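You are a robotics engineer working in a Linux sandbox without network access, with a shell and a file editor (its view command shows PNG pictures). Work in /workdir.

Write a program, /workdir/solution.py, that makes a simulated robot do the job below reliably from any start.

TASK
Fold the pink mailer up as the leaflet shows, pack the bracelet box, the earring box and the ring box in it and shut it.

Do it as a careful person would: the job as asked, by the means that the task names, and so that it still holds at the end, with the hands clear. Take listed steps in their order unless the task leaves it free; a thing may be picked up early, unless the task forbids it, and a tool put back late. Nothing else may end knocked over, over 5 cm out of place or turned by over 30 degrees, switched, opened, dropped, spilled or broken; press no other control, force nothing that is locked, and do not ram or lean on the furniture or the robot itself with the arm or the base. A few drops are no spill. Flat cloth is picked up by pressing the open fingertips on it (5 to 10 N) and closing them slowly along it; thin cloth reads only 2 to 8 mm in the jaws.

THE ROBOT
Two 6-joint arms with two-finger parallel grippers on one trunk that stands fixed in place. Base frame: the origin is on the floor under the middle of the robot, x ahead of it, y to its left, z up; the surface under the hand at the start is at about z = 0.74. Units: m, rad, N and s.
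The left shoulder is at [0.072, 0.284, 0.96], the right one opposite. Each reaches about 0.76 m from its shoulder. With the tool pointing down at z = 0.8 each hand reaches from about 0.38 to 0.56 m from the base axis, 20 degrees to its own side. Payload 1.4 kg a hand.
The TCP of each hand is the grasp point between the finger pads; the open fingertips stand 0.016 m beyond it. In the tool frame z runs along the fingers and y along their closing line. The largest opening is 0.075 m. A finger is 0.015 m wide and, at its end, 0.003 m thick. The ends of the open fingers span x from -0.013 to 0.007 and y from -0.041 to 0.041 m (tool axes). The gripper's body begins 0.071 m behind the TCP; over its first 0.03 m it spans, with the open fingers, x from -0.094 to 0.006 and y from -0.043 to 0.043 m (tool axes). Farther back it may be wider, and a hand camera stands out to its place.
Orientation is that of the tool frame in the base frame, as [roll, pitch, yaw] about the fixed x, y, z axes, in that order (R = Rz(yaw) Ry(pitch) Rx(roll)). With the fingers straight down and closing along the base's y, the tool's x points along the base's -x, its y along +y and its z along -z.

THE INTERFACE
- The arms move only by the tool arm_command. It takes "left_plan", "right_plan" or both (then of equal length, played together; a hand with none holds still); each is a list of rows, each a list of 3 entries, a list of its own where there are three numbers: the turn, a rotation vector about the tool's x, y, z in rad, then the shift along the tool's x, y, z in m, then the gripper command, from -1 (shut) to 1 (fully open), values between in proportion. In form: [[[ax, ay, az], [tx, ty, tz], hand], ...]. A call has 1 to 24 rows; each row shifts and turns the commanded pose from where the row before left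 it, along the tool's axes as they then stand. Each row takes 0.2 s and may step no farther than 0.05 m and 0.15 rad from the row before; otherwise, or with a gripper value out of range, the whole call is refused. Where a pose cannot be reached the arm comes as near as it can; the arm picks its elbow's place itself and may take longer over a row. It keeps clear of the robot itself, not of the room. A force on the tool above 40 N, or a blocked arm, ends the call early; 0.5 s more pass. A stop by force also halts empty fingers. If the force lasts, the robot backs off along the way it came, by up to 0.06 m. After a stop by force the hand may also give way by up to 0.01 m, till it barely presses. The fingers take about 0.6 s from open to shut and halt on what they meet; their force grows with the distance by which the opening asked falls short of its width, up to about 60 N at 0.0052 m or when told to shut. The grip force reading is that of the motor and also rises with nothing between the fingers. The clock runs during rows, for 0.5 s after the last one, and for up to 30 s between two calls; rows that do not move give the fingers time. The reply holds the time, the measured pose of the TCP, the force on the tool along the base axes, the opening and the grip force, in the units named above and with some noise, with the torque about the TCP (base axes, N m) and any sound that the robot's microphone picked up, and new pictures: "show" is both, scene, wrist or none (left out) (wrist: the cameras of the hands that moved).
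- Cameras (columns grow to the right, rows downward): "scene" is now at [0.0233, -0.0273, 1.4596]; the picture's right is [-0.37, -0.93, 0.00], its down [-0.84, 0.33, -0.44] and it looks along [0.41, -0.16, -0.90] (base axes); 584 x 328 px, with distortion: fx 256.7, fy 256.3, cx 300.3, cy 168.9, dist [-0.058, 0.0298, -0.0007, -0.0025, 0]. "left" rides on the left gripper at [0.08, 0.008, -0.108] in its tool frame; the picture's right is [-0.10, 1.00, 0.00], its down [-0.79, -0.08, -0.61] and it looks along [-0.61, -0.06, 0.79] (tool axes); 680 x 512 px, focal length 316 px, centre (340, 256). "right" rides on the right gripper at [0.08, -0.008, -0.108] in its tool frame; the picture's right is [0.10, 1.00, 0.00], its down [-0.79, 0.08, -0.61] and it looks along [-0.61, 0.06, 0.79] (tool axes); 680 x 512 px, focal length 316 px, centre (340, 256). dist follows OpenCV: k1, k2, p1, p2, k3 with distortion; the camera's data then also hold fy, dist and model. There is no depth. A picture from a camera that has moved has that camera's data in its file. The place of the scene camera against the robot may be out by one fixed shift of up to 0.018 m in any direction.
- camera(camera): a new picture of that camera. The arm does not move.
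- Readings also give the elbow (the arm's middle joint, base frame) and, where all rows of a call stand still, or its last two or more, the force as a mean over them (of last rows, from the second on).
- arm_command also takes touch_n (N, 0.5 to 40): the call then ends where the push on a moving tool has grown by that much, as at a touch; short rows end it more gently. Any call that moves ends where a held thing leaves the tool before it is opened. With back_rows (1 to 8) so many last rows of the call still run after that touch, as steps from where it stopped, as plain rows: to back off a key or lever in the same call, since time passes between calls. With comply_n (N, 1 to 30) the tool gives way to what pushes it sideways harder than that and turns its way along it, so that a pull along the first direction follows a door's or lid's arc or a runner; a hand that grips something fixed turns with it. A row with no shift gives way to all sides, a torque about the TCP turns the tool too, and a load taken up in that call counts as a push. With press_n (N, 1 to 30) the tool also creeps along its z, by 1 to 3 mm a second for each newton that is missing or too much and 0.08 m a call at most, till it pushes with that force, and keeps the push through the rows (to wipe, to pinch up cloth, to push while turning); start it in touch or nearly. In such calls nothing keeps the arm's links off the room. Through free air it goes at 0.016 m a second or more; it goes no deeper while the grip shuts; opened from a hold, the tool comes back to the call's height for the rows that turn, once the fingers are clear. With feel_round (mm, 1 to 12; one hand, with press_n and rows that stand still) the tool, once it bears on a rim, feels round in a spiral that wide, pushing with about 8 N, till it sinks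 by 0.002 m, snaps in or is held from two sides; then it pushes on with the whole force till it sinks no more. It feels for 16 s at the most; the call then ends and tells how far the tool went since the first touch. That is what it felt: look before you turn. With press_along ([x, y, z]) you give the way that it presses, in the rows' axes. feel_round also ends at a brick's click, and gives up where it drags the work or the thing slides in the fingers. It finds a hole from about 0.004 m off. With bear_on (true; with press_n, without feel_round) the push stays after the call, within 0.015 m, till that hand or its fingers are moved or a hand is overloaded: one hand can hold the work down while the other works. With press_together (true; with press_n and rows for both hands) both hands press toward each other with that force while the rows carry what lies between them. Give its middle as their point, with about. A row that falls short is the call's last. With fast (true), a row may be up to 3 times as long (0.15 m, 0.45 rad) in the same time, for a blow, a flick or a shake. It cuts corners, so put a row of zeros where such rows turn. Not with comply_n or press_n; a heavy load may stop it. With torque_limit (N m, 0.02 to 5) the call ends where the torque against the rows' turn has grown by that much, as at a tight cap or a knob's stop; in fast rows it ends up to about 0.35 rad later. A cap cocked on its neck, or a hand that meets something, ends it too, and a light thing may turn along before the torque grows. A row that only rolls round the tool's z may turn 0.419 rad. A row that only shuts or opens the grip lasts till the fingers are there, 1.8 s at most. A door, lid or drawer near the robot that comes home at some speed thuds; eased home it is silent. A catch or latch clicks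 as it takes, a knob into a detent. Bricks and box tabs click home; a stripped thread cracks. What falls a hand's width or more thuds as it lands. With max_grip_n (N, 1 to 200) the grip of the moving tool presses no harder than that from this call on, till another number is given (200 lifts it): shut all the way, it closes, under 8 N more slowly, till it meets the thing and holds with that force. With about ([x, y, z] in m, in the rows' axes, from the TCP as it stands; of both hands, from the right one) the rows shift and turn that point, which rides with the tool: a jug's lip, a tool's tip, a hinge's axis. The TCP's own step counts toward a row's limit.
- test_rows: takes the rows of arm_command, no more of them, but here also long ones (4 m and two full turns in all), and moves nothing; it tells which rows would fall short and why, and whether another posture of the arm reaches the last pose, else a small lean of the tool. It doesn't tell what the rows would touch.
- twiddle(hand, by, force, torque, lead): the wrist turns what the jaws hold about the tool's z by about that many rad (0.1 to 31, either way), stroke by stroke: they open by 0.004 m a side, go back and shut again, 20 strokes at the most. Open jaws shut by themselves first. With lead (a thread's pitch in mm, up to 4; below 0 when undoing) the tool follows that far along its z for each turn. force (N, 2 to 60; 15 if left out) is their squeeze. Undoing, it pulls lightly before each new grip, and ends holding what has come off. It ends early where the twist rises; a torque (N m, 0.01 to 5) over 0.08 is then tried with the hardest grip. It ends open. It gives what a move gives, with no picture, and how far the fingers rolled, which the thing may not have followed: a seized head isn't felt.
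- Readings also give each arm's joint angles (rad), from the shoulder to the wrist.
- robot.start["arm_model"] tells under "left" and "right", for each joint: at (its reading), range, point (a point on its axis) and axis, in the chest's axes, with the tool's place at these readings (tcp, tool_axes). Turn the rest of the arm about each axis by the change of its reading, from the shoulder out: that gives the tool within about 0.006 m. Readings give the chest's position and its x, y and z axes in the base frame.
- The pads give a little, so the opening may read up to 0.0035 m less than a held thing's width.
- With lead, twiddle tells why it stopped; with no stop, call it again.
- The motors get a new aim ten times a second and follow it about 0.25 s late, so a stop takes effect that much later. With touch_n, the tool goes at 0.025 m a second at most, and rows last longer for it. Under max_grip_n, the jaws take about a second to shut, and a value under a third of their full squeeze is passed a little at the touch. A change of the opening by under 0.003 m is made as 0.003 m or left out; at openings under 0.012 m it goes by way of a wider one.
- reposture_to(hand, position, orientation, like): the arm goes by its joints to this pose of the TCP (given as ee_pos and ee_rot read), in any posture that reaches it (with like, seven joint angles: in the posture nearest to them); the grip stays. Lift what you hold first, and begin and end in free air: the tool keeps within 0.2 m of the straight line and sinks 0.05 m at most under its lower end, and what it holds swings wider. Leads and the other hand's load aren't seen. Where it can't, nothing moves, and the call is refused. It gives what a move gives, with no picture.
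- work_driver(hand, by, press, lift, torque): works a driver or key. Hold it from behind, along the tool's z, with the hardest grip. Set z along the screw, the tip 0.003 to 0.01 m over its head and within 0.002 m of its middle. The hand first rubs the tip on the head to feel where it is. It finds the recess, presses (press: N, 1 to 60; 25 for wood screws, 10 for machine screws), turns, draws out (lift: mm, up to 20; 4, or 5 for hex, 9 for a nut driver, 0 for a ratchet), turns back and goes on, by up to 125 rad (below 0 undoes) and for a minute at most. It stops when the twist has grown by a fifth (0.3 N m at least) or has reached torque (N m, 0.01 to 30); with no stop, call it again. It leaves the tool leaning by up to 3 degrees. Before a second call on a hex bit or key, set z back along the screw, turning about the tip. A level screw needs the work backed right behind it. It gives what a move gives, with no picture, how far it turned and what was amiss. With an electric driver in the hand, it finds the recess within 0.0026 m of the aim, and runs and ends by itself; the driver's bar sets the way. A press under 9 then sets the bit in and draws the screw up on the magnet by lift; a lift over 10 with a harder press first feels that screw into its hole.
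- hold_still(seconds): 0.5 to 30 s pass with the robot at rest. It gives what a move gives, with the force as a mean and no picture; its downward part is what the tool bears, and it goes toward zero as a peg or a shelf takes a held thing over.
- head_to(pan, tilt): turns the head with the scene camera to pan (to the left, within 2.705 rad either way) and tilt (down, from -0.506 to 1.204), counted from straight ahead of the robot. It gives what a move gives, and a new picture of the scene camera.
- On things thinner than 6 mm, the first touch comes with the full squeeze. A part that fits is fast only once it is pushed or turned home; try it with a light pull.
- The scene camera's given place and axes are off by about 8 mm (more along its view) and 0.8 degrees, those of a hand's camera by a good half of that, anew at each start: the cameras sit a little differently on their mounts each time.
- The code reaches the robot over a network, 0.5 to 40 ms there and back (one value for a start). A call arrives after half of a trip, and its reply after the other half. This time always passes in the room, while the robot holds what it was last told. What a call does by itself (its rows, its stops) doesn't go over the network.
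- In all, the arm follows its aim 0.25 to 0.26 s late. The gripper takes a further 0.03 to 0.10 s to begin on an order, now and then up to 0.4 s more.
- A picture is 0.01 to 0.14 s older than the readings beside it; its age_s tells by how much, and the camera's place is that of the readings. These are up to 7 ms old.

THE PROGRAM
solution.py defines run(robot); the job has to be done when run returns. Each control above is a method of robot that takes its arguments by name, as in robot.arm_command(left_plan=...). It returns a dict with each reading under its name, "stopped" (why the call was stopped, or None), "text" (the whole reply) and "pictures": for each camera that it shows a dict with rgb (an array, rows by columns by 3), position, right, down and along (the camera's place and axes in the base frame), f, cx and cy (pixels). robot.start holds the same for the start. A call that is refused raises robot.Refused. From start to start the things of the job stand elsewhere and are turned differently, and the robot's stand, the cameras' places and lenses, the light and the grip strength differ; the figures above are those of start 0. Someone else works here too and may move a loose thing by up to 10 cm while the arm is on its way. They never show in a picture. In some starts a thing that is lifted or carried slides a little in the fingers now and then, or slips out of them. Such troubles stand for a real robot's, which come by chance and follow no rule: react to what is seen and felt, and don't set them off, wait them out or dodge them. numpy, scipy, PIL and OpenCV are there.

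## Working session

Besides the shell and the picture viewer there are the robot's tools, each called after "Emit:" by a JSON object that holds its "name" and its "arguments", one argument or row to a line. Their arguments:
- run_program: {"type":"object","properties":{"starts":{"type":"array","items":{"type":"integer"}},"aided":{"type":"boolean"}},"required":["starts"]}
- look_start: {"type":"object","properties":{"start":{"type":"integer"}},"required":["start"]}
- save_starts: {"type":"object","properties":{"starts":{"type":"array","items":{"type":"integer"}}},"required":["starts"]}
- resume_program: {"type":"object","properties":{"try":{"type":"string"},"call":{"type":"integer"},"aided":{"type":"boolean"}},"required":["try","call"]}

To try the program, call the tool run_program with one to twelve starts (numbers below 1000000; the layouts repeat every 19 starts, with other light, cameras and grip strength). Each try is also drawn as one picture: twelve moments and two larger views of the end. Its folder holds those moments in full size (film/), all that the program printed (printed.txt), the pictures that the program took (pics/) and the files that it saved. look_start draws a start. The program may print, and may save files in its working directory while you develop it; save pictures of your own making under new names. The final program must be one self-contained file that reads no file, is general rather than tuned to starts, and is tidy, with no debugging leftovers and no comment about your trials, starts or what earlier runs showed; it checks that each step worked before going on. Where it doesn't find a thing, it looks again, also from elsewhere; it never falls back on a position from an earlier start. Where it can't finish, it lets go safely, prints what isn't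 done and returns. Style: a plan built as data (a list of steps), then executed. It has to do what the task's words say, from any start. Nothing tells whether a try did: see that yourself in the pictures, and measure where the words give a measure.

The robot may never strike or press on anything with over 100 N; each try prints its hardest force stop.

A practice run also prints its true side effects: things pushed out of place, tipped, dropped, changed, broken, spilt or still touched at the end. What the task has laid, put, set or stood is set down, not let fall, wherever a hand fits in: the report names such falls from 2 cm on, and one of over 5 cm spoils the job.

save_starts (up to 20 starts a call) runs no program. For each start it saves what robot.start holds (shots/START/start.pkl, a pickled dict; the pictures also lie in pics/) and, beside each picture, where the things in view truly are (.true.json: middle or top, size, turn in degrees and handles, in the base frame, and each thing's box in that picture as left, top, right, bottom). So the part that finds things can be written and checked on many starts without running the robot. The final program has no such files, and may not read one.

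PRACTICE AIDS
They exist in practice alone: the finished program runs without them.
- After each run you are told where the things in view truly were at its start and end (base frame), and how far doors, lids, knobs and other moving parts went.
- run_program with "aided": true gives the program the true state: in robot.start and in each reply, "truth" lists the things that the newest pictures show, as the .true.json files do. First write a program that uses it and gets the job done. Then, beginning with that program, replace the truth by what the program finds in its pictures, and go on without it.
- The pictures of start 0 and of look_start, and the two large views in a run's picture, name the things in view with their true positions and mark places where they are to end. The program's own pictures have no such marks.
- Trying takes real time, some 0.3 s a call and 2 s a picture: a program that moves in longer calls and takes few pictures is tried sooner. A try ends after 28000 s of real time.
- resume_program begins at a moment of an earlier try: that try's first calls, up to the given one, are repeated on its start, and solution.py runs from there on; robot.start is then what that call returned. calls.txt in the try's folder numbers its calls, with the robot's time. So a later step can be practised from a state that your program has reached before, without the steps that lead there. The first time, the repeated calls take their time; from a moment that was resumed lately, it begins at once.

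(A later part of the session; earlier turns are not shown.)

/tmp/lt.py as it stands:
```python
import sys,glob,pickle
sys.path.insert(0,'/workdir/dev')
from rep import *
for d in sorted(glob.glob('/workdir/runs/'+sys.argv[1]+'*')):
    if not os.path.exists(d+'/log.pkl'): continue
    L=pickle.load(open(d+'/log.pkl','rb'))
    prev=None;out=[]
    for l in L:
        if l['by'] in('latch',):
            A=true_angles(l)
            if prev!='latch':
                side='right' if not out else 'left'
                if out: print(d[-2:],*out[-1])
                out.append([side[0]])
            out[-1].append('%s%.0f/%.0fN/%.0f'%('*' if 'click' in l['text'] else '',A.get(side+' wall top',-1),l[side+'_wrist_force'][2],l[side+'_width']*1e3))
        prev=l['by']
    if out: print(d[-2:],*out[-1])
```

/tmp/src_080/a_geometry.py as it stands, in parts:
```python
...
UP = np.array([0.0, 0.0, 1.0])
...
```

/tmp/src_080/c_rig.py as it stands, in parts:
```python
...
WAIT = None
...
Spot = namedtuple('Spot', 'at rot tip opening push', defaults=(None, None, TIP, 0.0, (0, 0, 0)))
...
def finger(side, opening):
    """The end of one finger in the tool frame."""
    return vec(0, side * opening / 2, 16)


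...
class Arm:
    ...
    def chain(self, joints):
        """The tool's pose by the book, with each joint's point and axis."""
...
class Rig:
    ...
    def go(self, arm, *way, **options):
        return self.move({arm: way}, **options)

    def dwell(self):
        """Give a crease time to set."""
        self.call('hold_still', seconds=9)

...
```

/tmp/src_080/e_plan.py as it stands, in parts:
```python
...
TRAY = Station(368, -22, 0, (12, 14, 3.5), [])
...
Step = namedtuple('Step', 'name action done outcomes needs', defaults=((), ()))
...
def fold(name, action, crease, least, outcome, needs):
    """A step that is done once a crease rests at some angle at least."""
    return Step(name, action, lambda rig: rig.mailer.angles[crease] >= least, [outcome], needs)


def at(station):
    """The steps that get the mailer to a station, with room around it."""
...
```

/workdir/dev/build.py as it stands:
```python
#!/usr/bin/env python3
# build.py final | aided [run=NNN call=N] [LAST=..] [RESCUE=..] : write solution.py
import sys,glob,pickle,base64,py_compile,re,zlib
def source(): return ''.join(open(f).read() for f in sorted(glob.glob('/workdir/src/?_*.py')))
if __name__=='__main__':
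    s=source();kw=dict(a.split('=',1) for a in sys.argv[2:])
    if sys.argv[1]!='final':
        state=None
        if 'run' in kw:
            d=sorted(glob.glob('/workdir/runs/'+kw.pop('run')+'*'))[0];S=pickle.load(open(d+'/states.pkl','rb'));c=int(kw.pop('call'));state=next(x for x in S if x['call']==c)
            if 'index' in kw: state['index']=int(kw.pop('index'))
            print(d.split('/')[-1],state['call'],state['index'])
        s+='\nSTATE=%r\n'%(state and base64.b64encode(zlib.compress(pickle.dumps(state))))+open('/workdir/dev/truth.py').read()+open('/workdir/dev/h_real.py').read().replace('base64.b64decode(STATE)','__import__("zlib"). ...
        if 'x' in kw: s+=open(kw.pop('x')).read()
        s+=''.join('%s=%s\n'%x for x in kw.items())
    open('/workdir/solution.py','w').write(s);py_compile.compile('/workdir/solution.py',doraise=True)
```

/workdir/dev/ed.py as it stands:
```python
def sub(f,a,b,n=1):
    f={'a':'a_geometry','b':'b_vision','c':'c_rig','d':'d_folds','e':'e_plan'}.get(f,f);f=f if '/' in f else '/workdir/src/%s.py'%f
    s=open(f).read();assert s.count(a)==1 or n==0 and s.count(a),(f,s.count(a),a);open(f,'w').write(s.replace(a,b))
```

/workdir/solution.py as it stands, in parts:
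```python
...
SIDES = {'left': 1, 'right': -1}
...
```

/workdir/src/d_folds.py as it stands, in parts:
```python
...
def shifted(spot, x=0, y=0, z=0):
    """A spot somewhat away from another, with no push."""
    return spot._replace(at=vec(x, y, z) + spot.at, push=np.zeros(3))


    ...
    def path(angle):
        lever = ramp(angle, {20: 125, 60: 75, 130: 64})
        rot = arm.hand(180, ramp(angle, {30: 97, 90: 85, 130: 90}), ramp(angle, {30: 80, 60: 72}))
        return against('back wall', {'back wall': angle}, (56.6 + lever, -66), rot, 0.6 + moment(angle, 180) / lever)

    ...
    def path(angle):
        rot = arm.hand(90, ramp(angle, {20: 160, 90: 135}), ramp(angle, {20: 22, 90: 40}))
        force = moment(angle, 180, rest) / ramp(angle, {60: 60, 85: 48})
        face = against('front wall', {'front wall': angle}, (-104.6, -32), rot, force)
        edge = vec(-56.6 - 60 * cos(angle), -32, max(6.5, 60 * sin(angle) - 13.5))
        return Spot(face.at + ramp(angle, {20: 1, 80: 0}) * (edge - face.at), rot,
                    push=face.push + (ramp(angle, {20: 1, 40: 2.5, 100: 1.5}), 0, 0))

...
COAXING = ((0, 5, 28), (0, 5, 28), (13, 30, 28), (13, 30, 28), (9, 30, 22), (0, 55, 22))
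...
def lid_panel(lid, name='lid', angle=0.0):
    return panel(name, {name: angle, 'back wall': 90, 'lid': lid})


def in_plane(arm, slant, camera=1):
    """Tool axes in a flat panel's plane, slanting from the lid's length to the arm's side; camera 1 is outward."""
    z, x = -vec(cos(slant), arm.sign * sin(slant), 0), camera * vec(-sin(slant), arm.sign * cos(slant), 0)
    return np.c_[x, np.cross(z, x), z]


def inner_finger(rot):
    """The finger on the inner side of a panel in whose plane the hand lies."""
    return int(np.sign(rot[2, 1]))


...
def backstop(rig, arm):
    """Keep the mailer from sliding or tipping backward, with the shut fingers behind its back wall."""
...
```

```bash
cd /workdir/dev; cat > /tmp/e1.py <<'E'
import sys; sys.path.insert(0,'/workdir/dev')
from ed import sub
sub('d','''(9, 30, 22), (0, 55, 22))


def latch(rig, arm):
    """Bear on the doubled wall with the palm till its tabs click in."""
    astride, extra = partial(astride_wall, arm), -10
    rig.go(arm, astride(71), WAIT, astride(66), WAIT, max_grip_n=5)
    for opening, squeeze, load in COAXING * 5:
        try:
            rig.go(arm, astride(64, opening, load + extra), WAIT, WAIT, max_grip_n=squeeze)
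            extra += np.clip(load - arm.force[2], -5, 5)
        except Trouble:
            extra -= 5
        if rig.clicked:
            break
''','''(9, 30, 22), (0, 55, 22))
SEATING = ((14, 30, 26), (14, 30, 26))


def latch(rig, arm):
    """Bear on the doubled wall with the palm till its tabs click in, and then push them right home."""
    astride, extra = partial(astride_wall, arm), -10
    rig.go(arm, astride(71), WAIT, astride(66), WAIT, max_grip_n=5)
    for opening, squeeze, load in chain(takewhile(lambda _: not rig.clicked, COAXING * 5), SEATING):
        try:
            rig.go(arm, astride(64, opening, load + extra), WAIT, WAIT, max_grip_n=squeeze)
            extra += np.clip(load - arm.force[2], -5, 5)
        except Trouble:
            extra -= 5
''')
sub('d','''def shut_lid(rig):
    """Crease the left wing; then lower the lid by its tuck flap, guiding wing and flap inside the walls."""
''','''def on_lid(arm, lid, pitch, force=0):
    """One fingertip on the lid near its front edge, the hand pitched like a lid at some angle."""
    rot = in_plane(arm, 32)
    return Spot(lid_panel(lid) @ (203.4, 2, -3), lid_panel(pitch).rot @ rot, finger(-inner_finger(rot), 46), 46,
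                -force * UP)


def press_home(rig, *lead_in):
    """Take the right hand along a way that ends on the nearly shut lid, and press that right down."""
    arm, close = rig.right, partial(on_lid, rig.right)
    with backstop(rig, rig.left):
        rig.go(arm, *lead_in, step=6)
        rig.go(arm, close(72, 20, 3), close(80, 10, 3), close(86, 6, 3), close(91, 6, 5), WAIT, step=6)
        rig.go(arm, close(92, 6, 12), WAIT, step=6)
        rig.dwell()
    rig.go(arm, shifted(close(90, 6), z=5), shifted(close(90, 6), z=70), step=15)


def press_lid(rig):
    """Press on a lid whose flaps have gone in, but that has stayed ajar."""
    start = on_lid(rig.right, min(72, rig.mailer.angles['lid']), 20)
    rig.go(rig.right, shifted(start, y=-120, z=50), shifted(start, z=40))
    press_home(rig, start)


def shut_lid(rig):
    """Crease the left wing; then lower the lid by its tuck flap, guiding wing and flap inside the walls."""
''')
sub('d','''    def close(lid, pitch, force):
        rot = in_plane(right, 32)
        return Spot(lid_panel(lid) @ (203.4, 2, -3), lid_panel(pitch).rot @ rot, finger(-inner_finger(rot), 46), 46,
                    -force * UP)

''','')
sub('d','''    with backstop(rig, left):
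        rig.go(right, *map(lower, (45, 55, 63, 72)), step=6)
        rig.go(right, close(72, 20, 3), close(80, 10, 3), close(86, 6, 3), close(91, 6, 5), WAIT, step=6)
        rig.go(right, close(92, 6, 12), WAIT, step=6)
        rig.dwell()
    rig.go(right, shifted(close(90, 6, 0), z=5), shifted(close(90, 6, 0), z=70), step=15)
''','''    press_home(rig, *map(lower, (45, 55, 63, 72)))
''')
sub('e','''        fold('fold the left wing and shut the lid', shut_lid, 'lid', 84,
             {'lid': 90, 'tuck flap': 90, 'left lid wing': 90, 'right lid wing': 90}, at(TRAY))]
''','''        fold('fold the left wing and shut the lid', shut_lid, 'lid', 55, SHUT, at(TRAY)),
        Step('get the lid right down with its wings inside', press_lid, is_shut, [SHUT])]
''')
sub('e','''TRIES = 8

''','''TRIES = 8
SHUT = {'lid': 90, 'tuck flap': 90, 'left lid wing': 90, 'right lid wing': 90}


def is_shut(rig):
    angles = rig.mailer.angles
    return angles['lid'] >= 84 and min(angles[name] for name in SHUT) >= 45

''')
E
python3 /tmp/e1.py; grep -n "^from\|^import" ../src/a_geometry.py; head -30 ../src/a_geometry.py
```

```text
4:from the front wall to the lid, y to the left and z up from the table.
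6:import re
7:from collections import namedtuple
8:from contextlib import contextmanager, nullcontext
9:from functools import partial
10:from itertools import product, zip_longest
12:import cv2
13:import numpy as np
14:from scipy.optimize import least_squares
15:from scipy.spatial.transform import Rotation
"""Fold the pink mailer, pack the three jewellery boxes in it and shut it.

Lengths are in mm, angles in degrees and forces in N. In the mailer's frame x points
from the front wall to the lid, y to the left and z up from the table.
"""
import re
from collections import namedtuple
from contextlib import contextmanager, nullcontext
from functools import partial
from itertools import product, zip_longest

import cv2
import numpy as np
from scipy.optimize import least_squares
from scipy.spatial.transform import Rotation

TABLE = 740.0
CARD = 3.0
UP = np.array([0.0, 0.0, 1.0])
DOWN = np.diag([-1.0, 1.0, -1.0])
SIDES = {'left': 1, 'right': -1}


class Trouble(Exception):
    """A step could not be finished."""


# ---------------------------------------------------------------- geometry

def vec(*values):
```

```bash
cd /workdir/dev; cat > /tmp/e2.py <<'E'
import sys; sys.path.insert(0,'/workdir/dev')
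from ed import sub
sub('a','from itertools import product, zip_longest','from itertools import chain, product, takewhile, zip_longest')
sub('d','SEATING = ((14, 30, 26), (14, 30, 26))','SEATING = ((13, 30, 26), (13, 30, 26))')
sub('e','''        fold('fold the left wing and shut the lid', shut_lid, 'lid', 55, SHUT, at(TRAY)),
        Step('get the lid right down with its wings inside', press_lid, is_shut, [SHUT])]
''','''        lid,
        Step('get the lid right down with its wings inside', press_lid, is_shut, [SHUT], [lid])]
''')
sub('e','''for side in SIDES}
    return [
''','''for side in SIDES}
    lid = fold('fold the left wing and shut the lid', shut_lid, 'lid', 55, SHUT, at(TRAY))
    return [
''')
E
python3 /tmp/e2.py; grep -n "chain" ../src/*.py | cut -c1-140
cat > /tmp/ajar.py <<'E'
_press_home=press_home;AJAR=[1]
def press_home(rig,*lead_in):
    if not AJAR: return _press_home(rig,*lead_in)
    AJAR.pop();arm,close=rig.right,partial(on_lid,rig.right)
    with backstop(rig,rig.left):
        rig.go(arm,*lead_in,step=6)
        rig.go(arm,close(72,20,3),close(78,12,3),WAIT,step=6)
    rig.go(arm,shifted(close(78,12),z=5),shifted(close(78,12),z=70),step=15)
E
./build.py aided RESCUE=False x=/tmp/ajar.py; tail -12 ../solution.py | cut -c1-100
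```

```text
../src/a_geometry.py:10:from itertools import chain, product, takewhile, zip_longest
../src/c_rig.py:75:    def chain(self, joints):
../src/c_rig.py:88:        book, points, axes = self.chain(joints)
../src/c_rig.py:93:        bent = self.chain(joints + errors[:6] + self.SAG * torques)[0]
../src/c_rig.py:108:            book, points, axes = self.chain(joints)
../src/c_rig.py:125:        x, _, z = (self.chain(joints)[0] @ self.BULK).T
../src/c_rig.py:131:        _, points, axes = self.chain(joints)
../src/c_rig.py:250:                    rows[arm].append((arm.chain(joints[arm] + give)[0], opening))
../src/d_folds.py:373:    for opening, squeeze, load in chain(takewhile(lambda _: not rig.clicked, COAXING * 5), SEATING):
    except Trouble as t: say('STOPPED',t);print('STOPPED',t);rig.let_go()
    except Exception: say(traceback.format_exc());print('CRASH',traceback.format_exc()[-300:])
    rig.save();say('end %.0fs'%rig.time)
_press_home=press_home;AJAR=[1]
def press_home(rig,*lead_in):
    if not AJAR: return _press_home(rig,*lead_in)
    AJAR.pop();arm,close=rig.right,partial(on_lid,rig.right)
    with backstop(rig,rig.left):
        rig.go(arm,*lead_in,step=6)
        rig.go(arm,close(72,20,3),close(78,12,3),WAIT,step=6)
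    rig.go(arm,shifted(close(78,12),z=5),shifted(close(78,12),z=70),step=15)
RESCUE=False
```

Emit:
{"name": "run_program", "arguments": {
  "starts": [220,253,248,244,72,75],
  "aided": true
}}

```text
start 220: the program ran to its end; ended at 1108 s after 419 calls; force stops 0; side effects: none; picture: runs/085_start220/film.png
truly, at the start (base frame, m): pink mailer middle [0.45, 0.103, 0.741], turned -93.0 degrees; bracelet box middle [0.471, -0.278, 0.749], turned 41.0 degrees; pink mailer inside top [0.454, 0.103, 0.743], turned -93.0 degrees; earring box middle [0.374, -0.245, 0.749], turned -113.0 degrees; ring box middle [0.45, 0.364, 0.75], turned -84.0 degrees; pink mailer left front ear middle [0.37, 0.222, 0.741], turned to -0.0 degrees (shut 90.0, open 0.0); pink mailer front wall middle [0.364, 0.107, 0.741], turned to 0.0 degrees (shut 90.0, open 0.0); pink mailer left outer wall middle [0.456, 0.227, 0.741], turned to -0.0 degrees (shut 90.0, open 0.0); pink mailer left wall top middle [0.458, 0.261, 0.741], turned to 0.0 degrees (shut 90.0, open 0.0); pink mailer left inner wall middle [0.46, 0.294, 0.741], turned to 0.0 degrees (shut 90.0, open 0.0); pink mailer left back ear middle [0.542, 0.214, 0.741], turned to 0.0 degrees (shut 90.0, open 0.0); pink mailer right front ear middle [0.359, -0.008, 0.741], turned to -0.0 degrees (shut 90.0, open 0.0); pink mailer back wall middle [0.537, 0.099, 0.741], turned to -0.0 degrees (shut 90.0, open 0.0); pink mailer right outer wall middle [0.444, -0.021, 0.741], turned to -0.0 degrees (shut 90.0, open 0.0); pink mailer right inner wall middle [0.441, -0.088, 0.741], turned to 0.0 degrees (shut 90.0, open 0.0); pink mailer right wall top middle [0.443, -0.055, 0.741], turned to 0.0 degrees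 (shut 90.0, open 0.0)
truly, at the end (base frame, m): pink mailer left wall top middle [0.349, 0.072, 0.803], turned to 87.4 degrees (shut 90.0, open 0.0); pink mailer right wall top middle [0.352, -0.108, 0.802], turned to 90.6 degrees (shut 90.0, open 0.0); pink mailer right outer wall middle [0.352, -0.112, 0.772], turned to 89.5 degrees (shut 90.0, open 0.0); pink mailer left outer wall middle [0.349, 0.075, 0.772], turned to 89.5 degrees (shut 90.0, open 0.0); pink mailer left lid wing middle [0.35, 0.064, 0.778], turned to 89.0 degrees (shut 90.0, open 0.0); pink mailer right lid wing middle [0.353, -0.1, 0.778], turned to 90.2 degrees (shut 90.0, open 0.0); pink mailer left inner wall middle [0.35, 0.068, 0.773], turned to 92.0 degrees (shut 90.0, open 0.0); pink mailer right inner wall middle [0.352, -0.105, 0.772], turned to 88.8 degrees (shut 90.0, open 0.0); pink mailer lid middle [0.351, -0.018, 0.8], turned to 91.5 degrees (shut 90.0, open 0.0); pink mailer tuck flap middle [0.297, -0.019, 0.771], turned to 88.1 degrees (shut 90.0, open 0.0); pink mailer front wall middle [0.294, -0.019, 0.772], turned to 89.4 degrees (shut 90.0, open 0.0); pink mailer back wall middle [0.407, -0.017, 0.772], turned to 90.9 degrees (shut 90.0, open 0.0); polishing cloth middle [0.668, -0.425, 0.758], its own corners [[0.576, -0.37, 0.751], [0.574, -0.438, 0.747], [0.745, -0.459, 0.741], [0.76, -0.359, 0.742]], 27% lying open
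truly, parts that move: pink mailer left front ear turns from 90 (shut) to 0 (open) degrees: -0 at the start, -8.8 to 144.2 on the way, 89.5 at the end; pink mailer front wall turns from 90 (shut) to 0 (open) degrees: 0 at the start, 0 to 139.1 on the way, 89.4 at the end; pink mailer left outer wall turns from 90 (shut) to 0 (open) degrees: -0 at the start, -0.2 to 90.5 on the way, 89.5 at the end; pink mailer left wall top turns from 90 (shut) to 0 (open) degrees: 0 at the start, -1.6 to 88.7 on the way, 87.4 at the end; pink mailer left inner wall turns from 90 (shut) to 0 (open) degrees: 0 at the start, 0 to 138.5 on the way, 92 at the end; pink mailer left back ear turns from 90 (shut) to 0 (open) degrees: 0 at the start, -1.9 to 144 on the way, 89.5 at the end; pink mailer right front ear turns from 90 (shut) to 0 (open) degrees: -0 at the start, -8.8 to 144.5 on the way, 89.5 at the end; pink mailer back wall turns from 90 (shut) to 0 (open) degrees: -0 at the start, -0.2 to 135.4 on the way, 90.9 at the end
done

start 253: the program ran to its end; ended at 1017 s after 378 calls; force stops 0; side effects: none; picture: runs/085_start253/film.png
truly, at the start (base frame, m): pink mailer middle [0.369, -0.006, 0.741], turned -73.0 degrees; bracelet box middle [0.476, -0.264, 0.749], turned -158.0 degrees; pink mailer inside top [0.372, -0.005, 0.743], turned -73.0 degrees; earring box middle [0.371, -0.292, 0.749], turned -89.0 degrees; ring box middle [0.453, 0.357, 0.75], turned -104.0 degrees; pink mailer right front ear middle [0.321, -0.142, 0.741], turned to -0.0 degrees (shut 90.0, open 0.0); pink mailer left wall top middle [0.322, 0.144, 0.741], turned to 0.0 degrees (shut 90.0, open 0.0); pink mailer left outer wall middle [0.332, 0.112, 0.741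], turned to -0.0 degrees (shut 90.0, open 0.0); pink mailer left inner wall middle [0.312, 0.176, 0.741], turned to 0.0 degrees (shut 90.0, open 0.0); pink mailer left front ear middle [0.253, 0.078, 0.741], turned to -0.0 degrees (shut 90.0, open 0.0); pink mailer right outer wall middle [0.406, -0.125, 0.741], turned to -0.0 degrees (shut 90.0, open 0.0); pink mailer right wall top middle [0.416, -0.157, 0.741], turned to 0.0 degrees (shut 90.0, open 0.0); pink mailer left back ear middle [0.416, 0.129, 0.741], turned to 0.0 degrees (shut 90.0, open 0.0); pink mailer right inner wall middle [0.426, -0.189, 0.741], turned to 0.0 degrees (shut 90.0, open 0.0); pink mailer front wall middle [0.286, -0.032, 0.741], turned to 0.0 degrees (shut 90.0, open 0.0); pink mailer back wall middle [0.452, 0.019, 0.741], turned to -0.0 degrees (shut 90.0, open 0.0)
truly, at the end (base frame, m): pink mailer left wall top middle [0.37, 0.069, 0.803], turned to 87.7 degrees (shut 90.0, open 0.0); pink mailer right wall top middle [0.375, -0.112, 0.802], turned to 91.4 degrees (shut 90.0, open 0.0); pink mailer left outer wall middle [0.369, 0.072, 0.772], turned to 89.5 degrees (shut 90.0, open 0.0); pink mailer right outer wall middle [0.375, -0.115, 0.772], turned to 89.6 degrees (shut 90.0, open 0.0); pink mailer left lid wing middle [0.371, 0.061, 0.778], turned to 89.0 degrees (shut 90.0, open 0.0); pink mailer left inner wall middle [0.37, 0.065, 0.773], turned to 91.6 degrees (shut 90.0, open 0.0); pink mailer right lid wing middle [0.376, -0.103, 0.778], turned to 89.9 degrees (shut 90.0, open 0.0); pink mailer right inner wall middle [0.375, -0.108, 0.772], turned to 87.9 degrees (shut 90.0, open 0.0); pink mailer lid middle [0.373, -0.021, 0.8], turned to 91.5 degrees (shut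 90.0, open 0.0); pink mailer tuck flap middle [0.319, -0.023, 0.771], turned to 88.1 degrees (shut 90.0, open 0.0); pink mailer front wall middle [0.316, -0.023, 0.772], turned to 89.3 degrees (shut 90.0, open 0.0); pink mailer back wall middle [0.428, -0.02, 0.772], turned to 90.9 degrees (shut 90.0, open 0.0); polishing cloth middle [0.668, -0.475, 0.758], its own corners [[0.576, -0.42, 0.751], [0.574, -0.488, 0.747], [0.745, -0.509, 0.741], [0.76, -0.409, 0.742]], 27% lying open
truly, parts that move: pink mailer right front ear turns from 90 (shut) to 0 (open) degrees: -0 at the start, -6.6 to 144 on the way, 89.5 at the end; pink mailer left wall top turns from 90 (shut) to 0 (open) degrees: 0 at the start, -1.7 to 88.6 on the way, 87.7 at the end; pink mailer left outer wall turns from 90 (shut) to 0 (open) degrees: -0 at the start, -0.2 to 90.5 on the way, 89.5 at the end; pink mailer left inner wall turns from 90 (shut) to 0 (open) degrees: 0 at the start, -0.1 to 134.4 on the way, 91.6 at the end; pink mailer left front ear turns from 90 (shut) to 0 (open) degrees: -0 at the start, -6.6 to 144 on the way, 89.5 at the end; pink mailer right outer wall turns from 90 (shut) to 0 (open) degrees: -0 at the start, -0.2 to 92.3 on the way, 89.6 at the end; pink mailer right wall top turns from 90 (shut) to 0 (open) degrees: 0 at the start, -0.7 to 94.9 on the way, 91.4 at the end; pink mailer left back ear turns from 90 (shut) to 0 (open) degrees: 0 at the start, -1.9 to 142.7 on the way, 89.5 at the end
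done

start 248: the program ran to its end; ended at 1016 s after 372 calls; force stops 0; side effects: none; picture: runs/085_start248/film.png
truly, at the start (base frame, m): pink mailer middle [0.341, -0.065, 0.741], turned -111.0 degrees; bracelet box middle [0.416, -0.369, 0.749], turned -91.0 degrees; pink mailer inside top [0.345, -0.066, 0.743], turned -111.0 degrees; earring box middle [0.335, -0.333, 0.749], turned -118.0 degrees; ring box middle [0.391, 0.274, 0.75], turned -70.0 degrees; pink mailer right inner wall middle [0.274, -0.244, 0.741], turned to 0.0 degrees (shut 90.0, open 0.0); pink mailer right wall top middle [0.285, -0.212, 0.741], turned to 0.0 degrees (shut 90.0, open 0.0); pink mailer right outer wall middle [0.297, -0.181, 0.741], turned to -0.0 degrees (shut 90.0, open 0.0); pink mailer left front ear middle [0.301, 0.073, 0.741], turned to -0.0 degrees (shut 90.0, open 0.0); pink mailer right back ear middle [0.381, -0.202, 0.741], turned to 0.0 degrees (shut 90.0, open 0.0); pink mailer front wall middle [0.26, -0.034, 0.741], turned to 0.0 degrees (shut 90.0, open 0.0); pink mailer right front ear middle [0.22, -0.142, 0.741], turned to -0.0 degrees (shut 90.0, open 0.0); pink mailer left outer wall middle [0.384, 0.051, 0.741], turned to -0.0 degrees (shut 90.0, open 0.0); pink mailer left wall top middle [0.396, 0.083, 0.741], turned to 0.0 degrees (shut 90.0, open 0.0); pink mailer left inner wall middle [0.408, 0.114, 0.741], turned to 0.0 degrees (shut 90.0, open 0.0); pink mailer right lid wing middle [0.466, -0.223, 0.741], turned to 0.0 degrees (shut 90.0, open 0.0)
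truly, at the end (base frame, m): pink mailer right wall top middle [0.378, -0.116, 0.802], turned to 91.4 degrees (shut 90.0, open 0.0); pink mailer left wall top middle [0.374, 0.064, 0.803], turned to 87.6 degrees (shut 90.0, open 0.0); pink mailer right outer wall middle [0.379, -0.119, 0.772], turned to 89.6 degrees (shut 90.0, open 0.0); pink mailer left outer wall middle [0.374, 0.068, 0.772], turned to 89.5 degrees (shut 90.0, open 0.0); pink mailer right lid wing middle [0.379, -0.107, 0.778], turned to 91.0 degrees (shut 90.0, open 0.0); pink mailer right inner wall middle [0.378, -0.112, 0.772], turned to 87.9 degrees (shut 90.0, open 0.0); pink mailer left lid wing middle [0.375, 0.057, 0.778], turned to 89.0 degrees (shut 90.0, open 0.0); pink mailer left inner wall middle [0.374, 0.061, 0.773], turned to 91.8 degrees (shut 90.0, open 0.0); pink mailer lid middle [0.377, -0.026, 0.8], turned to 91.5 degrees (shut 90.0, open 0.0); pink mailer tuck flap middle [0.322, -0.027, 0.771], turned to 88.1 degrees (shut 90.0, open 0.0); pink mailer front wall middle [0.319, -0.027, 0.772], turned to 89.4 degrees (shut 90.0, open 0.0); pink mailer back wall middle [0.432, -0.024, 0.772], turned to 90.9 degrees (shut 90.0, open 0.0); polishing cloth middle [0.618, -0.525, 0.758], its own corners [[0.526, -0.47, 0.751], [0.524, -0.538, 0.747], [0.695, -0.559, 0.741], [0.71, -0.459, 0.742]], 27% lying open
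truly, parts that move: pink mailer right inner wall turns from 90 (shut) to 0 (open) degrees: 0 at the start, 0 to 123.4 on the way, 87.9 at the end; pink mailer right wall top turns from 90 (shut) to 0 (open) degrees: 0 at the start, -1.1 to 95 on the way, 91.4 at the end; pink mailer right outer wall turns from 90 (shut) to 0 (open) degrees: -0 at the start, -0.2 to 92.5 on the way, 89.6 at the end; pink mailer left front ear turns from 90 (shut) to 0 (open) degrees: -0 at the start, -4.8 to 143.9 on the way, 89.5 at the end; pink mailer right back ear turns from 90 (shut) to 0 (open) degrees: 0 at the start, -0.8 to 141.6 on the way, 89.5 at the end; pink mailer front wall turns from 90 (shut) to 0 (open) degrees: 0 at the start, 0 to 137.2 on the way, 89.4 at the end; pink mailer right front ear turns from 90 (shut) to 0 (open) degrees: -0 at the start, -4.8 to 143.7 on the way, 89.5 at the end; pink mailer left outer wall turns from 90 (shut) to 0 (open) degrees: -0 at the start, -0.2 to 90.4 on the way, 89.5 at the end
done

start 244: the program ran to its end; ended at 909 s after 314 calls; force stops 0; side effects: none; picture: runs/085_start244/film.png
truly, at the start (base frame, m): pink mailer middle [0.258, -0.134, 0.741], turned -76.0 degrees; bracelet box middle [0.372, -0.459, 0.749], turned -59.0 degrees; pink mailer inside top [0.262, -0.133, 0.743], turned -76.0 degrees; earring box middle [0.288, -0.442, 0.749], turned -82.0 degrees; ring box middle [0.331, 0.2, 0.75], turned -93.0 degrees; pink mailer left back ear middle [0.314, -0.002, 0.741], turned to 0.0 degrees (shut 90.0, open 0.0); pink mailer left outer wall middle [0.229, -0.014, 0.741], turned to -0.0 degrees (shut 90.0, open 0.0); pink mailer right wall top middle [0.296, -0.288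, 0.741], turned to 0.0 degrees (shut 90.0, open 0.0); pink mailer left wall top middle [0.221, 0.019, 0.741], turned to 0.0 degrees (shut 90.0, open 0.0); pink mailer right outer wall middle [0.288, -0.255, 0.741], turned to -0.0 degrees (shut 90.0, open 0.0); pink mailer right inner wall middle [0.304, -0.32, 0.741], turned to 0.0 degrees (shut 90.0, open 0.0); pink mailer right front ear middle [0.203, -0.266, 0.741], turned to -0.0 degrees (shut 90.0, open 0.0); pink mailer left inner wall middle [0.213, 0.051, 0.741], turned to 0.0 degrees (shut 90.0, open 0.0); pink mailer left lid wing middle [0.401, 0.009, 0.741], turned to 0.0 degrees (shut 90.0, open 0.0); pink mailer back wall middle [0.343, -0.113, 0.741], turned to -0.0 degrees (shut 90.0, open 0.0); pink mailer right back ear middle [0.369, -0.225, 0.741], turned to 0.0 degrees (shut 90.0, open 0.0)
truly, at the end (base frame, m): pink mailer right wall top middle [0.362, -0.114, 0.802], turned to 91.5 degrees (shut 90.0, open 0.0); pink mailer left wall top middle [0.367, 0.066, 0.803], turned to 89.6 degrees (shut 90.0, open 0.0); pink mailer right outer wall middle [0.362, -0.117, 0.772], turned to 89.6 degrees (shut 90.0, open 0.0); pink mailer left outer wall middle [0.367, 0.07, 0.772], turned to 89.5 degrees (shut 90.0, open 0.0); pink mailer right lid wing middle [0.363, -0.106, 0.778], turned to 90.0 degrees (shut 90.0, open 0.0); pink mailer left lid wing middle [0.368, 0.058, 0.778], turned to 89.0 degrees (shut 90.0, open 0.0); pink mailer right inner wall middle [0.362, -0.11, 0.772], turned to 87.8 degrees (shut 90.0, open 0.0); pink mailer left inner wall middle [0.367, 0.062, 0.773], turned to 89.7 degrees (shut 90.0, open 0.0); pink mailer lid middle [0.365, -0.024, 0.8], turned to 91.5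 degrees (shut 90.0, open 0.0); pink mailer tuck flap middle [0.311, -0.022, 0.771], turned to 88.1 degrees (shut 90.0, open 0.0); pink mailer front wall middle [0.308, -0.022, 0.772], turned to 89.3 degrees (shut 90.0, open 0.0); pink mailer back wall middle [0.42, -0.025, 0.772], turned to 90.9 degrees (shut 90.0, open 0.0)
truly, parts that move: pink mailer left back ear turns from 90 (shut) to 0 (open) degrees: 0 at the start, -1.2 to 141.3 on the way, 89.5 at the end; pink mailer left outer wall turns from 90 (shut) to 0 (open) degrees: -0 at the start, -0.2 to 90.4 on the way, 89.5 at the end; pink mailer right wall top turns from 90 (shut) to 0 (open) degrees: 0 at the start, -0.8 to 95 on the way, 91.5 at the end; pink mailer left wall top turns from 90 (shut) to 0 (open) degrees: 0 at the start, -0.6 to 94.2 on the way, 89.6 at the end; pink mailer right outer wall turns from 90 (shut) to 0 (open) degrees: -0 at the start, -0.3 to 92.6 on the way, 89.6 at the end; pink mailer right inner wall turns from 90 (shut) to 0 (open) degrees: 0 at the start, 0 to 123.6 on the way, 87.8 at the end; pink mailer right front ear turns from 90 (shut) to 0 (open) degrees: -0 at the start, -4.1 to 144.4 on the way, 89.5 at the end; pink mailer left inner wall turns from 90 (shut) to 0 (open) degrees: 0 at the start, 0 to 110.2 on the way, 89.7 at the end
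done

start 72: the program ran to its end; ended at 965 s after 342 calls; force stops 0; side effects: none; picture: runs/085_start72/film.png
truly, at the start (base frame, m): pink mailer middle [0.319, 0.062, 0.741], turned -74.0 degrees; bracelet box middle [0.452, -0.194, 0.749], turned 165.0 degrees; pink mailer inside top [0.323, 0.063, 0.743], turned -74.0 degrees; earring box middle [0.325, -0.237, 0.749], turned -100.0 degrees; ring box middle [0.396, 0.394, 0.75], turned -91.0 degrees; pink mailer right wall top middle [0.362, -0.09, 0.741], turned to 0.0 degrees (shut 90.0, open 0.0); pink mailer right inner wall middle [0.371, -0.122, 0.741], turned to 0.0 degrees (shut 90.0, open 0.0); pink mailer right outer wall middle [0.353, -0.058, 0.741], turned to -0.0 degrees (shut 90.0, open 0.0); pink mailer right front ear middle [0.268, -0.072, 0.741], turned to -0.0 degrees (shut 90.0, open 0.0); pink mailer left back ear middle [0.371, 0.196, 0.741], turned to 0.0 degrees (shut 90.0, open 0.0); pink mailer left outer wall middle [0.286, 0.181, 0.741], turned to -0.0 degrees (shut 90.0, open 0.0); pink mailer left wall top middle [0.277, 0.214, 0.741], turned to 0.0 degrees (shut 90.0, open 0.0); pink mailer left inner wall middle [0.268, 0.246, 0.741], turned to 0.0 degrees (shut 90.0, open 0.0); pink mailer right back ear middle [0.433, -0.026, 0.741], turned to 0.0 degrees (shut 90.0, open 0.0); pink mailer left lid wing middle [0.458, 0.209, 0.741], turned to 0.0 degrees (shut 90.0, open 0.0); pink mailer front wall middle [0.236, 0.039, 0.741], turned to 0.0 degrees (shut 90.0, open 0.0)
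truly, at the end (base frame, m): pink mailer left wall top middle [0.355, 0.074, 0.803], turned to 88.8 degrees (shut 90.0, open 0.0); pink mailer right wall top middle [0.354, -0.106, 0.802], turned to 91.5 degrees (shut 90.0, open 0.0); pink mailer left outer wall middle [0.355, 0.077, 0.772], turned to 89.5 degrees (shut 90.0, open 0.0); pink mailer right outer wall middle [0.354, -0.11, 0.772], turned to 89.6 degrees (shut 90.0, open 0.0); pink mailer left lid wing middle [0.356, 0.066, 0.778], turned to 89.0 degrees (shut 90.0, open 0.0); pink mailer left inner wall middle [0.355, 0.07, 0.773], turned to 90.6 degrees (shut 90.0, open 0.0); pink mailer right inner wall middle [0.354, -0.103, 0.772], turned to 87.8 degrees (shut 90.0, open 0.0); pink mailer right lid wing middle [0.355, -0.097, 0.778], turned to 92.4 degrees (shut 90.0, open 0.0); pink mailer lid middle [0.355, -0.016, 0.8], turned to 91.5 degrees (shut 90.0, open 0.0); pink mailer tuck flap middle [0.301, -0.016, 0.771], turned to 88.1 degrees (shut 90.0, open 0.0); pink mailer front wall middle [0.297, -0.016, 0.772], turned to 89.3 degrees (shut 90.0, open 0.0); pink mailer back wall middle [0.41, -0.016, 0.772], turned to 90.9 degrees (shut 90.0, open 0.0); polishing cloth middle [0.619, -0.425, 0.757], its own corners [[0.526, -0.369, 0.75], [0.524, -0.438, 0.747], [0.695, -0.459, 0.741], [0.71, -0.359, 0.742]], 27% lying open
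truly, parts that move: pink mailer right wall top turns from 90 (shut) to 0 (open) degrees: 0 at the start, -0.6 to 95 on the way, 91.5 at the end; pink mailer right inner wall turns from 90 (shut) to 0 (open) degrees: 0 at the start, 0 to 125.5 on the way, 87.8 at the end; pink mailer right outer wall turns from 90 (shut) to 0 (open) degrees: -0 at the start, -0.2 to 92.6 on the way, 89.6 at the end; pink mailer right front ear turns from 90 (shut) to 0 (open) degrees: -0 at the start, -4.5 to 143.7 on the way, 89.5 at the end; pink mailer left back ear turns from 90 (shut) to 0 (open) degrees: 0 at the start, -3 to 145.4 on the way, 89.5 at the end; pink mailer left outer wall turns from 90 (shut) to 0 (open) degrees: -0 at the start, -0.2 to 90.4 on the way, 89.5 at the end; pink mailer left wall top turns from 90 (shut) to 0 (open) degrees: 0 at the start, -0.9 to 92.3 on the way, 88.8 at the end; pink mailer left inner wall turns from 90 (shut) to 0 (open) degrees: 0 at the start, 0 to 109.5 on the way, 90.6 at the end
done

start 75: the program ran to its end; ended at 987 s after 346 calls; force stops 0; side effects: none; picture: runs/085_start75/film.png
truly, at the start (base frame, m): pink mailer middle [0.38, -0.184, 0.741], turned -123.0 degrees; bracelet box middle [0.513, -0.459, 0.749], turned -175.0 degrees; pink mailer inside top [0.384, -0.186, 0.743], turned -123.0 degrees; earring box middle [0.368, -0.421, 0.749], turned -77.0 degrees; ring box middle [0.467, 0.189, 0.75], turned -67.0 degrees; pink mailer right inner wall middle [0.278, -0.345, 0.741], turned to 0.0 degrees (shut 90.0, open 0.0); pink mailer right wall top middle [0.296, -0.317, 0.741], turned to 0.0 degrees (shut 90.0, open 0.0); pink mailer left front ear middle [0.37, -0.041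, 0.741], turned to -0.0 degrees (shut 90.0, open 0.0); pink mailer front wall middle [0.307, -0.137, 0.741], turned to 0.0 degrees (shut 90.0, open 0.0); pink mailer right outer wall middle [0.314, -0.288, 0.741], turned to -0.0 degrees (shut 90.0, open 0.0); pink mailer right back ear middle [0.391, -0.327, 0.741], turned to 0.0 degrees (shut 90.0, open 0.0); pink mailer left outer wall middle [0.447, -0.079, 0.741], turned to -0.0 degrees (shut 90.0, open 0.0); pink mailer right front ear middle [0.246, -0.235, 0.741], turned to -0.0 degrees (shut 90.0, open 0.0); pink mailer right lid wing middle [0.47, -0.365, 0.741], turned to 0.0 degrees (shut 90.0, open 0.0); pink mailer left wall top middle [0.465, -0.051, 0.741], turned to 0.0 degrees (shut 90.0, open 0.0); pink mailer left inner wall middle [0.483, -0.022, 0.741], turned to 0.0 degrees (shut 90.0, open 0.0)
truly, at the end (base frame, m): pink mailer right wall top middle [0.363, -0.118, 0.802], turned to 90.6 degrees (shut 90.0, open 0.0); pink mailer left wall top middle [0.363, 0.063, 0.803], turned to 89.3 degrees (shut 90.0, open 0.0); pink mailer right outer wall middle [0.363, -0.121, 0.772], turned to 89.5 degrees (shut 90.0, open 0.0); pink mailer left outer wall middle [0.363, 0.066, 0.772], turned to 89.5 degrees (shut 90.0, open 0.0); pink mailer right lid wing middle [0.364, -0.11, 0.778], turned to 89.6 degrees (shut 90.0, open 0.0); pink mailer left lid wing middle [0.364, 0.055, 0.778], turned to 89.0 degrees (shut 90.0, open 0.0); pink mailer right inner wall middle [0.363, -0.114, 0.772], turned to 88.7 degrees (shut 90.0, open 0.0); pink mailer left inner wall middle [0.363, 0.059, 0.773], turned to 90.0 degrees (shut 90.0, open 0.0); pink mailer lid middle [0.363, -0.027, 0.8], turned to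 91.5 degrees (shut 90.0, open 0.0); pink mailer tuck flap middle [0.309, -0.027, 0.771], turned to 88.1 degrees (shut 90.0, open 0.0); pink mailer front wall middle [0.306, -0.027, 0.772], turned to 89.4 degrees (shut 90.0, open 0.0); pink mailer back wall middle [0.419, -0.027, 0.772], turned to 90.9 degrees (shut 90.0, open 0.0)
truly, parts that move: pink mailer right inner wall turns from 90 (shut) to 0 (open) degrees: 0 at the start, 0 to 134.6 on the way, 88.7 at the end; pink mailer right wall top turns from 90 (shut) to 0 (open) degrees: 0 at the start, -1 to 95 on the way, 90.6 at the end; pink mailer left front ear turns from 90 (shut) to 0 (open) degrees: -0 at the start, -7.4 to 143.1 on the way, 89.5 at the end; pink mailer front wall turns from 90 (shut) to 0 (open) degrees: 0 at the start, 0 to 138.5 on the way, 89.4 at the end; pink mailer right outer wall turns from 90 (shut) to 0 (open) degrees: -0 at the start, -0.2 to 90.5 on the way, 89.5 at the end; pink mailer right back ear turns from 90 (shut) to 0 (open) degrees: 0 at the start, -2.5 to 142.4 on the way, 89.5 at the end; pink mailer left outer wall turns from 90 (shut) to 0 (open) degrees: -0 at the start, -0.2 to 90.4 on the way, 89.5 at the end; pink mailer right front ear turns from 90 (shut) to 0 (open) degrees: -0 at the start, -7.4 to 144.1 on the way, 89.5 at the end
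done
```

```bash
cd /workdir; for d in runs/085*; do echo "== ${d:5}"; awk '/\[17\]/{f=1} f' $d/dev.txt | grep "\[1[78]\]\|survey\|TROUBLE" | sed 's/Lbe.*Rt=80//' | cut -c1-200; grep -c TROUBLE $d/dev.txt; done; python3 /tmp/lt.py 085 | awk '{print $1,$2,NF-2,$(NF-4),$(NF-3),$(NF-2),$(NF-1),$NF}'; awk '/\[18\]/{f=1} f' runs/085_start220/dev.txt | cut -c1-170 | head -16
```

```text
== 085_start220
1003s #390 [17] fold the left wing and shut the lid (try 0)
   survey 3s #410 M 351,-19,1 err [ 1.9  0.  -0.2] b=91 f=90+11 Lw=89-23 Lo=90 Lt=87-7 lid=78 Rw=90-44 Ro=90 Rt=91-11 tuck=100-5 |  OFF
1074s #410 [18] get the lid right down with its wings inside (try 0)
   survey 2s M 363,-26,0  Rw=65 b=92 f=98 lid=89 tuck=86
0
== 085_start244
 804s #285 [17] fold the left wing and shut the lid (try 0)
   survey 3s #305 M 364,-24,-2 err [-0.7 -1.   0.1] b=91 f=90-9 Lw=89+32 Lo=90 Lt=90-10 lid=77 Rw=90+29 Ro=90 Rt=92-12 tuck=100-7 |  OFF
 875s #305 [18] get the lid right down with its wings inside (try 0)
   survey 3s M 369,-26,-2  Rw=67 b=91 f=82 lid=90 tuck=86
0
== 085_start248
 911s #343 [17] fold the left wing and shut the lid (try 0)
   survey 3s #363 M 376,-26,1 err [ 1.1 -0.6 -0.6] b=91 f=90-8 Li=92+8 Lw=89-15 Lo=90 Lt=88-8 lid=78 Ri=88+12 Rw=91-41 Ro=90 Rt=91-11 tuck=100-6 |  OFF
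 982s #363 [18] get the lid right down with its wings inside (try 0)
   survey 3s M 371,-26,2  Rw=68 b=91 f=82 lid=91 tuck=88
0
== 085_start253
 912s #349 [17] fold the left wing and shut the lid (try 0)
   survey 3s #369 M 372,-22,2 err [ 1.1 -0.7 -0.4] b=91 f=90+9 Lw=89-16 Lo=90 Lt=88-8 lid=75 Rw=90+28 Ro=90 Rt=91-11 tuck=101-6 |  OFF
 983s #369 [18] get the lid right down with its wings inside (try 0)
   survey 3s M 366,-28,1  Rw=67 b=91 f=91 lid=91 tuck=85
0
== 085_start72
 860s #313 [17] fold the left wing and shut the lid (try 0)
   survey 3s #333 M 354,-16,0 err [ 0.5 -0.6 -0.2] b=91 f=90-9 Lw=89+31 Lo=90 Lt=89-9 lid=76 Rw=92+26 Ro=90 Rt=92-12 tuck=101-7 |  OFF
 930s #333 [18] get the lid right down with its wings inside (try 0)
   survey 3s M 364,-20,-1  Rw=68 b=91 f=82 lid=91 tuck=84
0
== 085_start75
 881s #314 [17] fold the left wing and shut the lid (try 0)
   survey 3s #337 M 363,-28,0 err [ 2.2 -0.7 -0.7] b=91 f=90 Lw=89-24 Lo=90 Lt=89-9 lid=78 Rw=90-44 Ro=90 Rt=91-11 tuck=99-7 |  OFF
 954s #337 [18] get the lid right down with its wings inside (try 0)
   survey 3s M 367,-27,0  Rw=67 b=91 f=90 lid=91 tuck=85
0
20 r 14 *82/26N/13 95/23N/13 95/29N/13 95/-3N/13 95/-3N/75
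20 l 14 *89/27N/13 89/22N/13 88/30N/13 88/-2N/13 88/-4N/75
44 r 15 *95/25N/13 95/27N/13 95/23N/13 95/-4N/13 95/-3N/75
44 l 5 *81/10N/10 90/21N/13 90/26N/13 90/-5N/14 90/-3N/75
48 r 15 *81/25N/13 95/28N/13 95/24N/13 95/-2N/13 95/-3N/75
48 l 6 *81/17N/10 89/20N/12 89/24N/12 88/1N/12 88/-3N/75
53 r 14 *81/29N/13 95/24N/13 95/25N/13 95/-4N/13 95/-4N/75
53 l 14 *89/24N/13 88/25N/13 88/25N/13 88/-2N/13 88/-4N/75
72 r 14 *80/31N/13 95/25N/13 95/24N/13 95/-5N/13 95/-3N/75
72 l 5 *80/8N/10 90/21N/13 90/26N/13 89/-2N/13 89/-4N/75
75 r 9 *80/27N/13 95/26N/13 95/23N/13 95/-4N/13 95/-3N/75
75 l 5 *80/10N/10 90/19N/13 90/26N/13 90/-5N/14 90/-2N/75
1074s #410 [18] get the lid right down with its wings inside (try 0)
    411 1081s press_lid  r(-49,-1,125) F(-2,-5,1) w46.5 g0   :: 351,-19,1 Lt=87 Lw=89 Rt=91 Rw=90 f=90 tuck=100
    412 1085s backstop  l(65,55,37) F(6,1,-5) w0.0 g39   :: 351,-19,1 Lt=87 Lw=89 Rt=91 Rw=90 f=90 tuck=100
    413 1087s press_home  r(-48,1,86) F(1,0,3) w46.5 g0   :: 351,-19,1 Lt=87 Lw=89 Rt=91 Rw=90 f=90 tuck=100
    414 1089s press_home  r(-57,-4,60) F(-2,-2,11) w46.2 g0   :: 351,-19,1 Lt=87 Lw=89 Rt=91 Rw=90 f=89 lid=91 tuck=88
    415 1090s press_home  r(-58,-6,56) F(-4,-4,22) w46.2 g0   :: 351,-19,1 Lt=87 Lw=89 Rt=91 Rw=90 f=89 lid=92 tuck=88
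    416 1100s press_home hold   :: 351,-18,1 Lt=87 Lw=89 Rt=91 Rw=90 f=89 lid=92 tuck=88
    417 1101s backstop  l(85,150,58) F(-5,-2,2) w0.0 g40   :: 351,-18,1 Lt=87 Lw=89 Rt=91 Rw=90 f=89 lid=92 tuck=88
    418 1103s press_home  r(-54,3,133) F(0,0,-3) w46.5 g0   :: 351,-18,1 Lt=87 Lw=89 Rt=91 Rw=90 f=89 lid=92 tuck=88
    419 1108s look_on  l(-12,214,151) F(5,0,1) w0.0 g39 r(-10,-216,149) F(-4,0,-1) w0.0 g41 s+r+l  ::  Li=92 Lt=87 Lw=89 Ri=89 Rt=91 Rw=90 f=89 lid=92 tuck=88
   survey 2s M 363,-26,0 Lbe=90 Lfe=90 Li=100 Lo=90 Lt=80 Lw=65 Rbe=90 Rfe=90 Ri=100 Ro=90 Rt=80 Rw=65 b=92 f=98 lid=89 tuck=86
end 1108s
```

```bash
cd /workdir/dev; ./build.py final; cd ..; cp solution.py dev/solution_086.py; rm -rf /tmp/src_086; cp -r src /tmp/src_086; awk 'length>120' solution.py | wc -l; python3 -m pyflakes solution.py 2>&1 | head; diff dev/solution_080.py solution.py; grep -c "truth\|pickle\|AJAR" solution.py
```

```text
0
python3.13: No module named pyflakes
10c10
< from itertools import product, zip_longest
---
> from itertools import chain, product, takewhile, zip_longest
1265a1266
> SEATING = ((13, 30, 26), (13, 30, 26))
1269c1270
<     """Bear on the doubled wall with the palm till its tabs click in."""
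---
>     """Bear on the doubled wall with the palm till its tabs click in, and then push them right home."""
1272c1273
<     for opening, squeeze, load in COAXING * 5:
---
>     for opening, squeeze, load in chain(takewhile(lambda _: not rig.clicked, COAXING * 5), SEATING):
1278,1279d1278
<         if rig.clicked:
<             break
1410a1410,1434
> def on_lid(arm, lid, pitch, force=0):
>     """One fingertip on the lid near its front edge, the hand pitched like a lid at some angle."""
>     rot = in_plane(arm, 32)
>     return Spot(lid_panel(lid) @ (203.4, 2, -3), lid_panel(pitch).rot @ rot, finger(-inner_finger(rot), 46), 46,
>                 -force * UP)
> 
> 
> def press_home(rig, *lead_in):
>     """Take the right hand along a way that ends on the nearly shut lid, and press that right down."""
>     arm, close = rig.right, partial(on_lid, rig.right)
>     with backstop(rig, rig.left):
>         rig.go(arm, *lead_in, step=6)
>         rig.go(arm, close(72, 20, 3), close(80, 10, 3), close(86, 6, 3), close(91, 6, 5), WAIT, step=6)
>         rig.go(arm, close(92, 6, 12), WAIT, step=6)
>         rig.dwell()
>     rig.go(arm, shifted(close(90, 6), z=5), shifted(close(90, 6), z=70), step=15)
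> 
> 
> def press_lid(rig):
>     """Press on a lid whose flaps have gone in, but that has stayed ajar."""
>     start = on_lid(rig.right, min(72, rig.mailer.angles['lid']), 20)
>     rig.go(rig.right, shifted(start, y=-120, z=50), shifted(start, z=40))
>     press_home(rig, start)
> 
> 
1433,1437d1456
<     def close(lid, pitch, force):
<         rot = in_plane(right, 32)
<         return Spot(lid_panel(lid) @ (203.4, 2, -3), lid_panel(pitch).rot @ rot, finger(-inner_finger(rot), 46), 46,
<                     -force * UP)
< 
1443,1448c1462
<     with backstop(rig, left):
<         rig.go(right, *map(lower, (45, 55, 63, 72)), step=6)
<         rig.go(right, close(72, 20, 3), close(80, 10, 3), close(86, 6, 3), close(91, 6, 5), WAIT, step=6)
<         rig.go(right, close(92, 6, 12), WAIT, step=6)
<         rig.dwell()
<     rig.go(right, shifted(close(90, 6, 0), z=5), shifted(close(90, 6, 0), z=70), step=15)
---
>     press_home(rig, *map(lower, (45, 55, 63, 72)))
1732a1747,1752
> SHUT = {'lid': 90, 'tuck flap': 90, 'left lid wing': 90, 'right lid wing': 90}
> 
> 
> def is_shut(rig):
>     angles = rig.mailer.angles
>     return angles['lid'] >= 84 and min(angles[name] for name in SHUT) >= 45
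1761a1782
>     lid = fold('fold the left wing and shut the lid', shut_lid, 'lid', 55, SHUT, at(TRAY))
1778,1779c1799,1800
<         fold('fold the left wing and shut the lid', shut_lid, 'lid', 84,
<              {'lid': 90, 'tuck flap': 90, 'left lid wing': 90, 'right lid wing': 90}, at(TRAY))]
---
>         lid,
>         Step('get the lid right down with its wings inside', press_lid, is_shut, [SHUT], [lid])]
0
```

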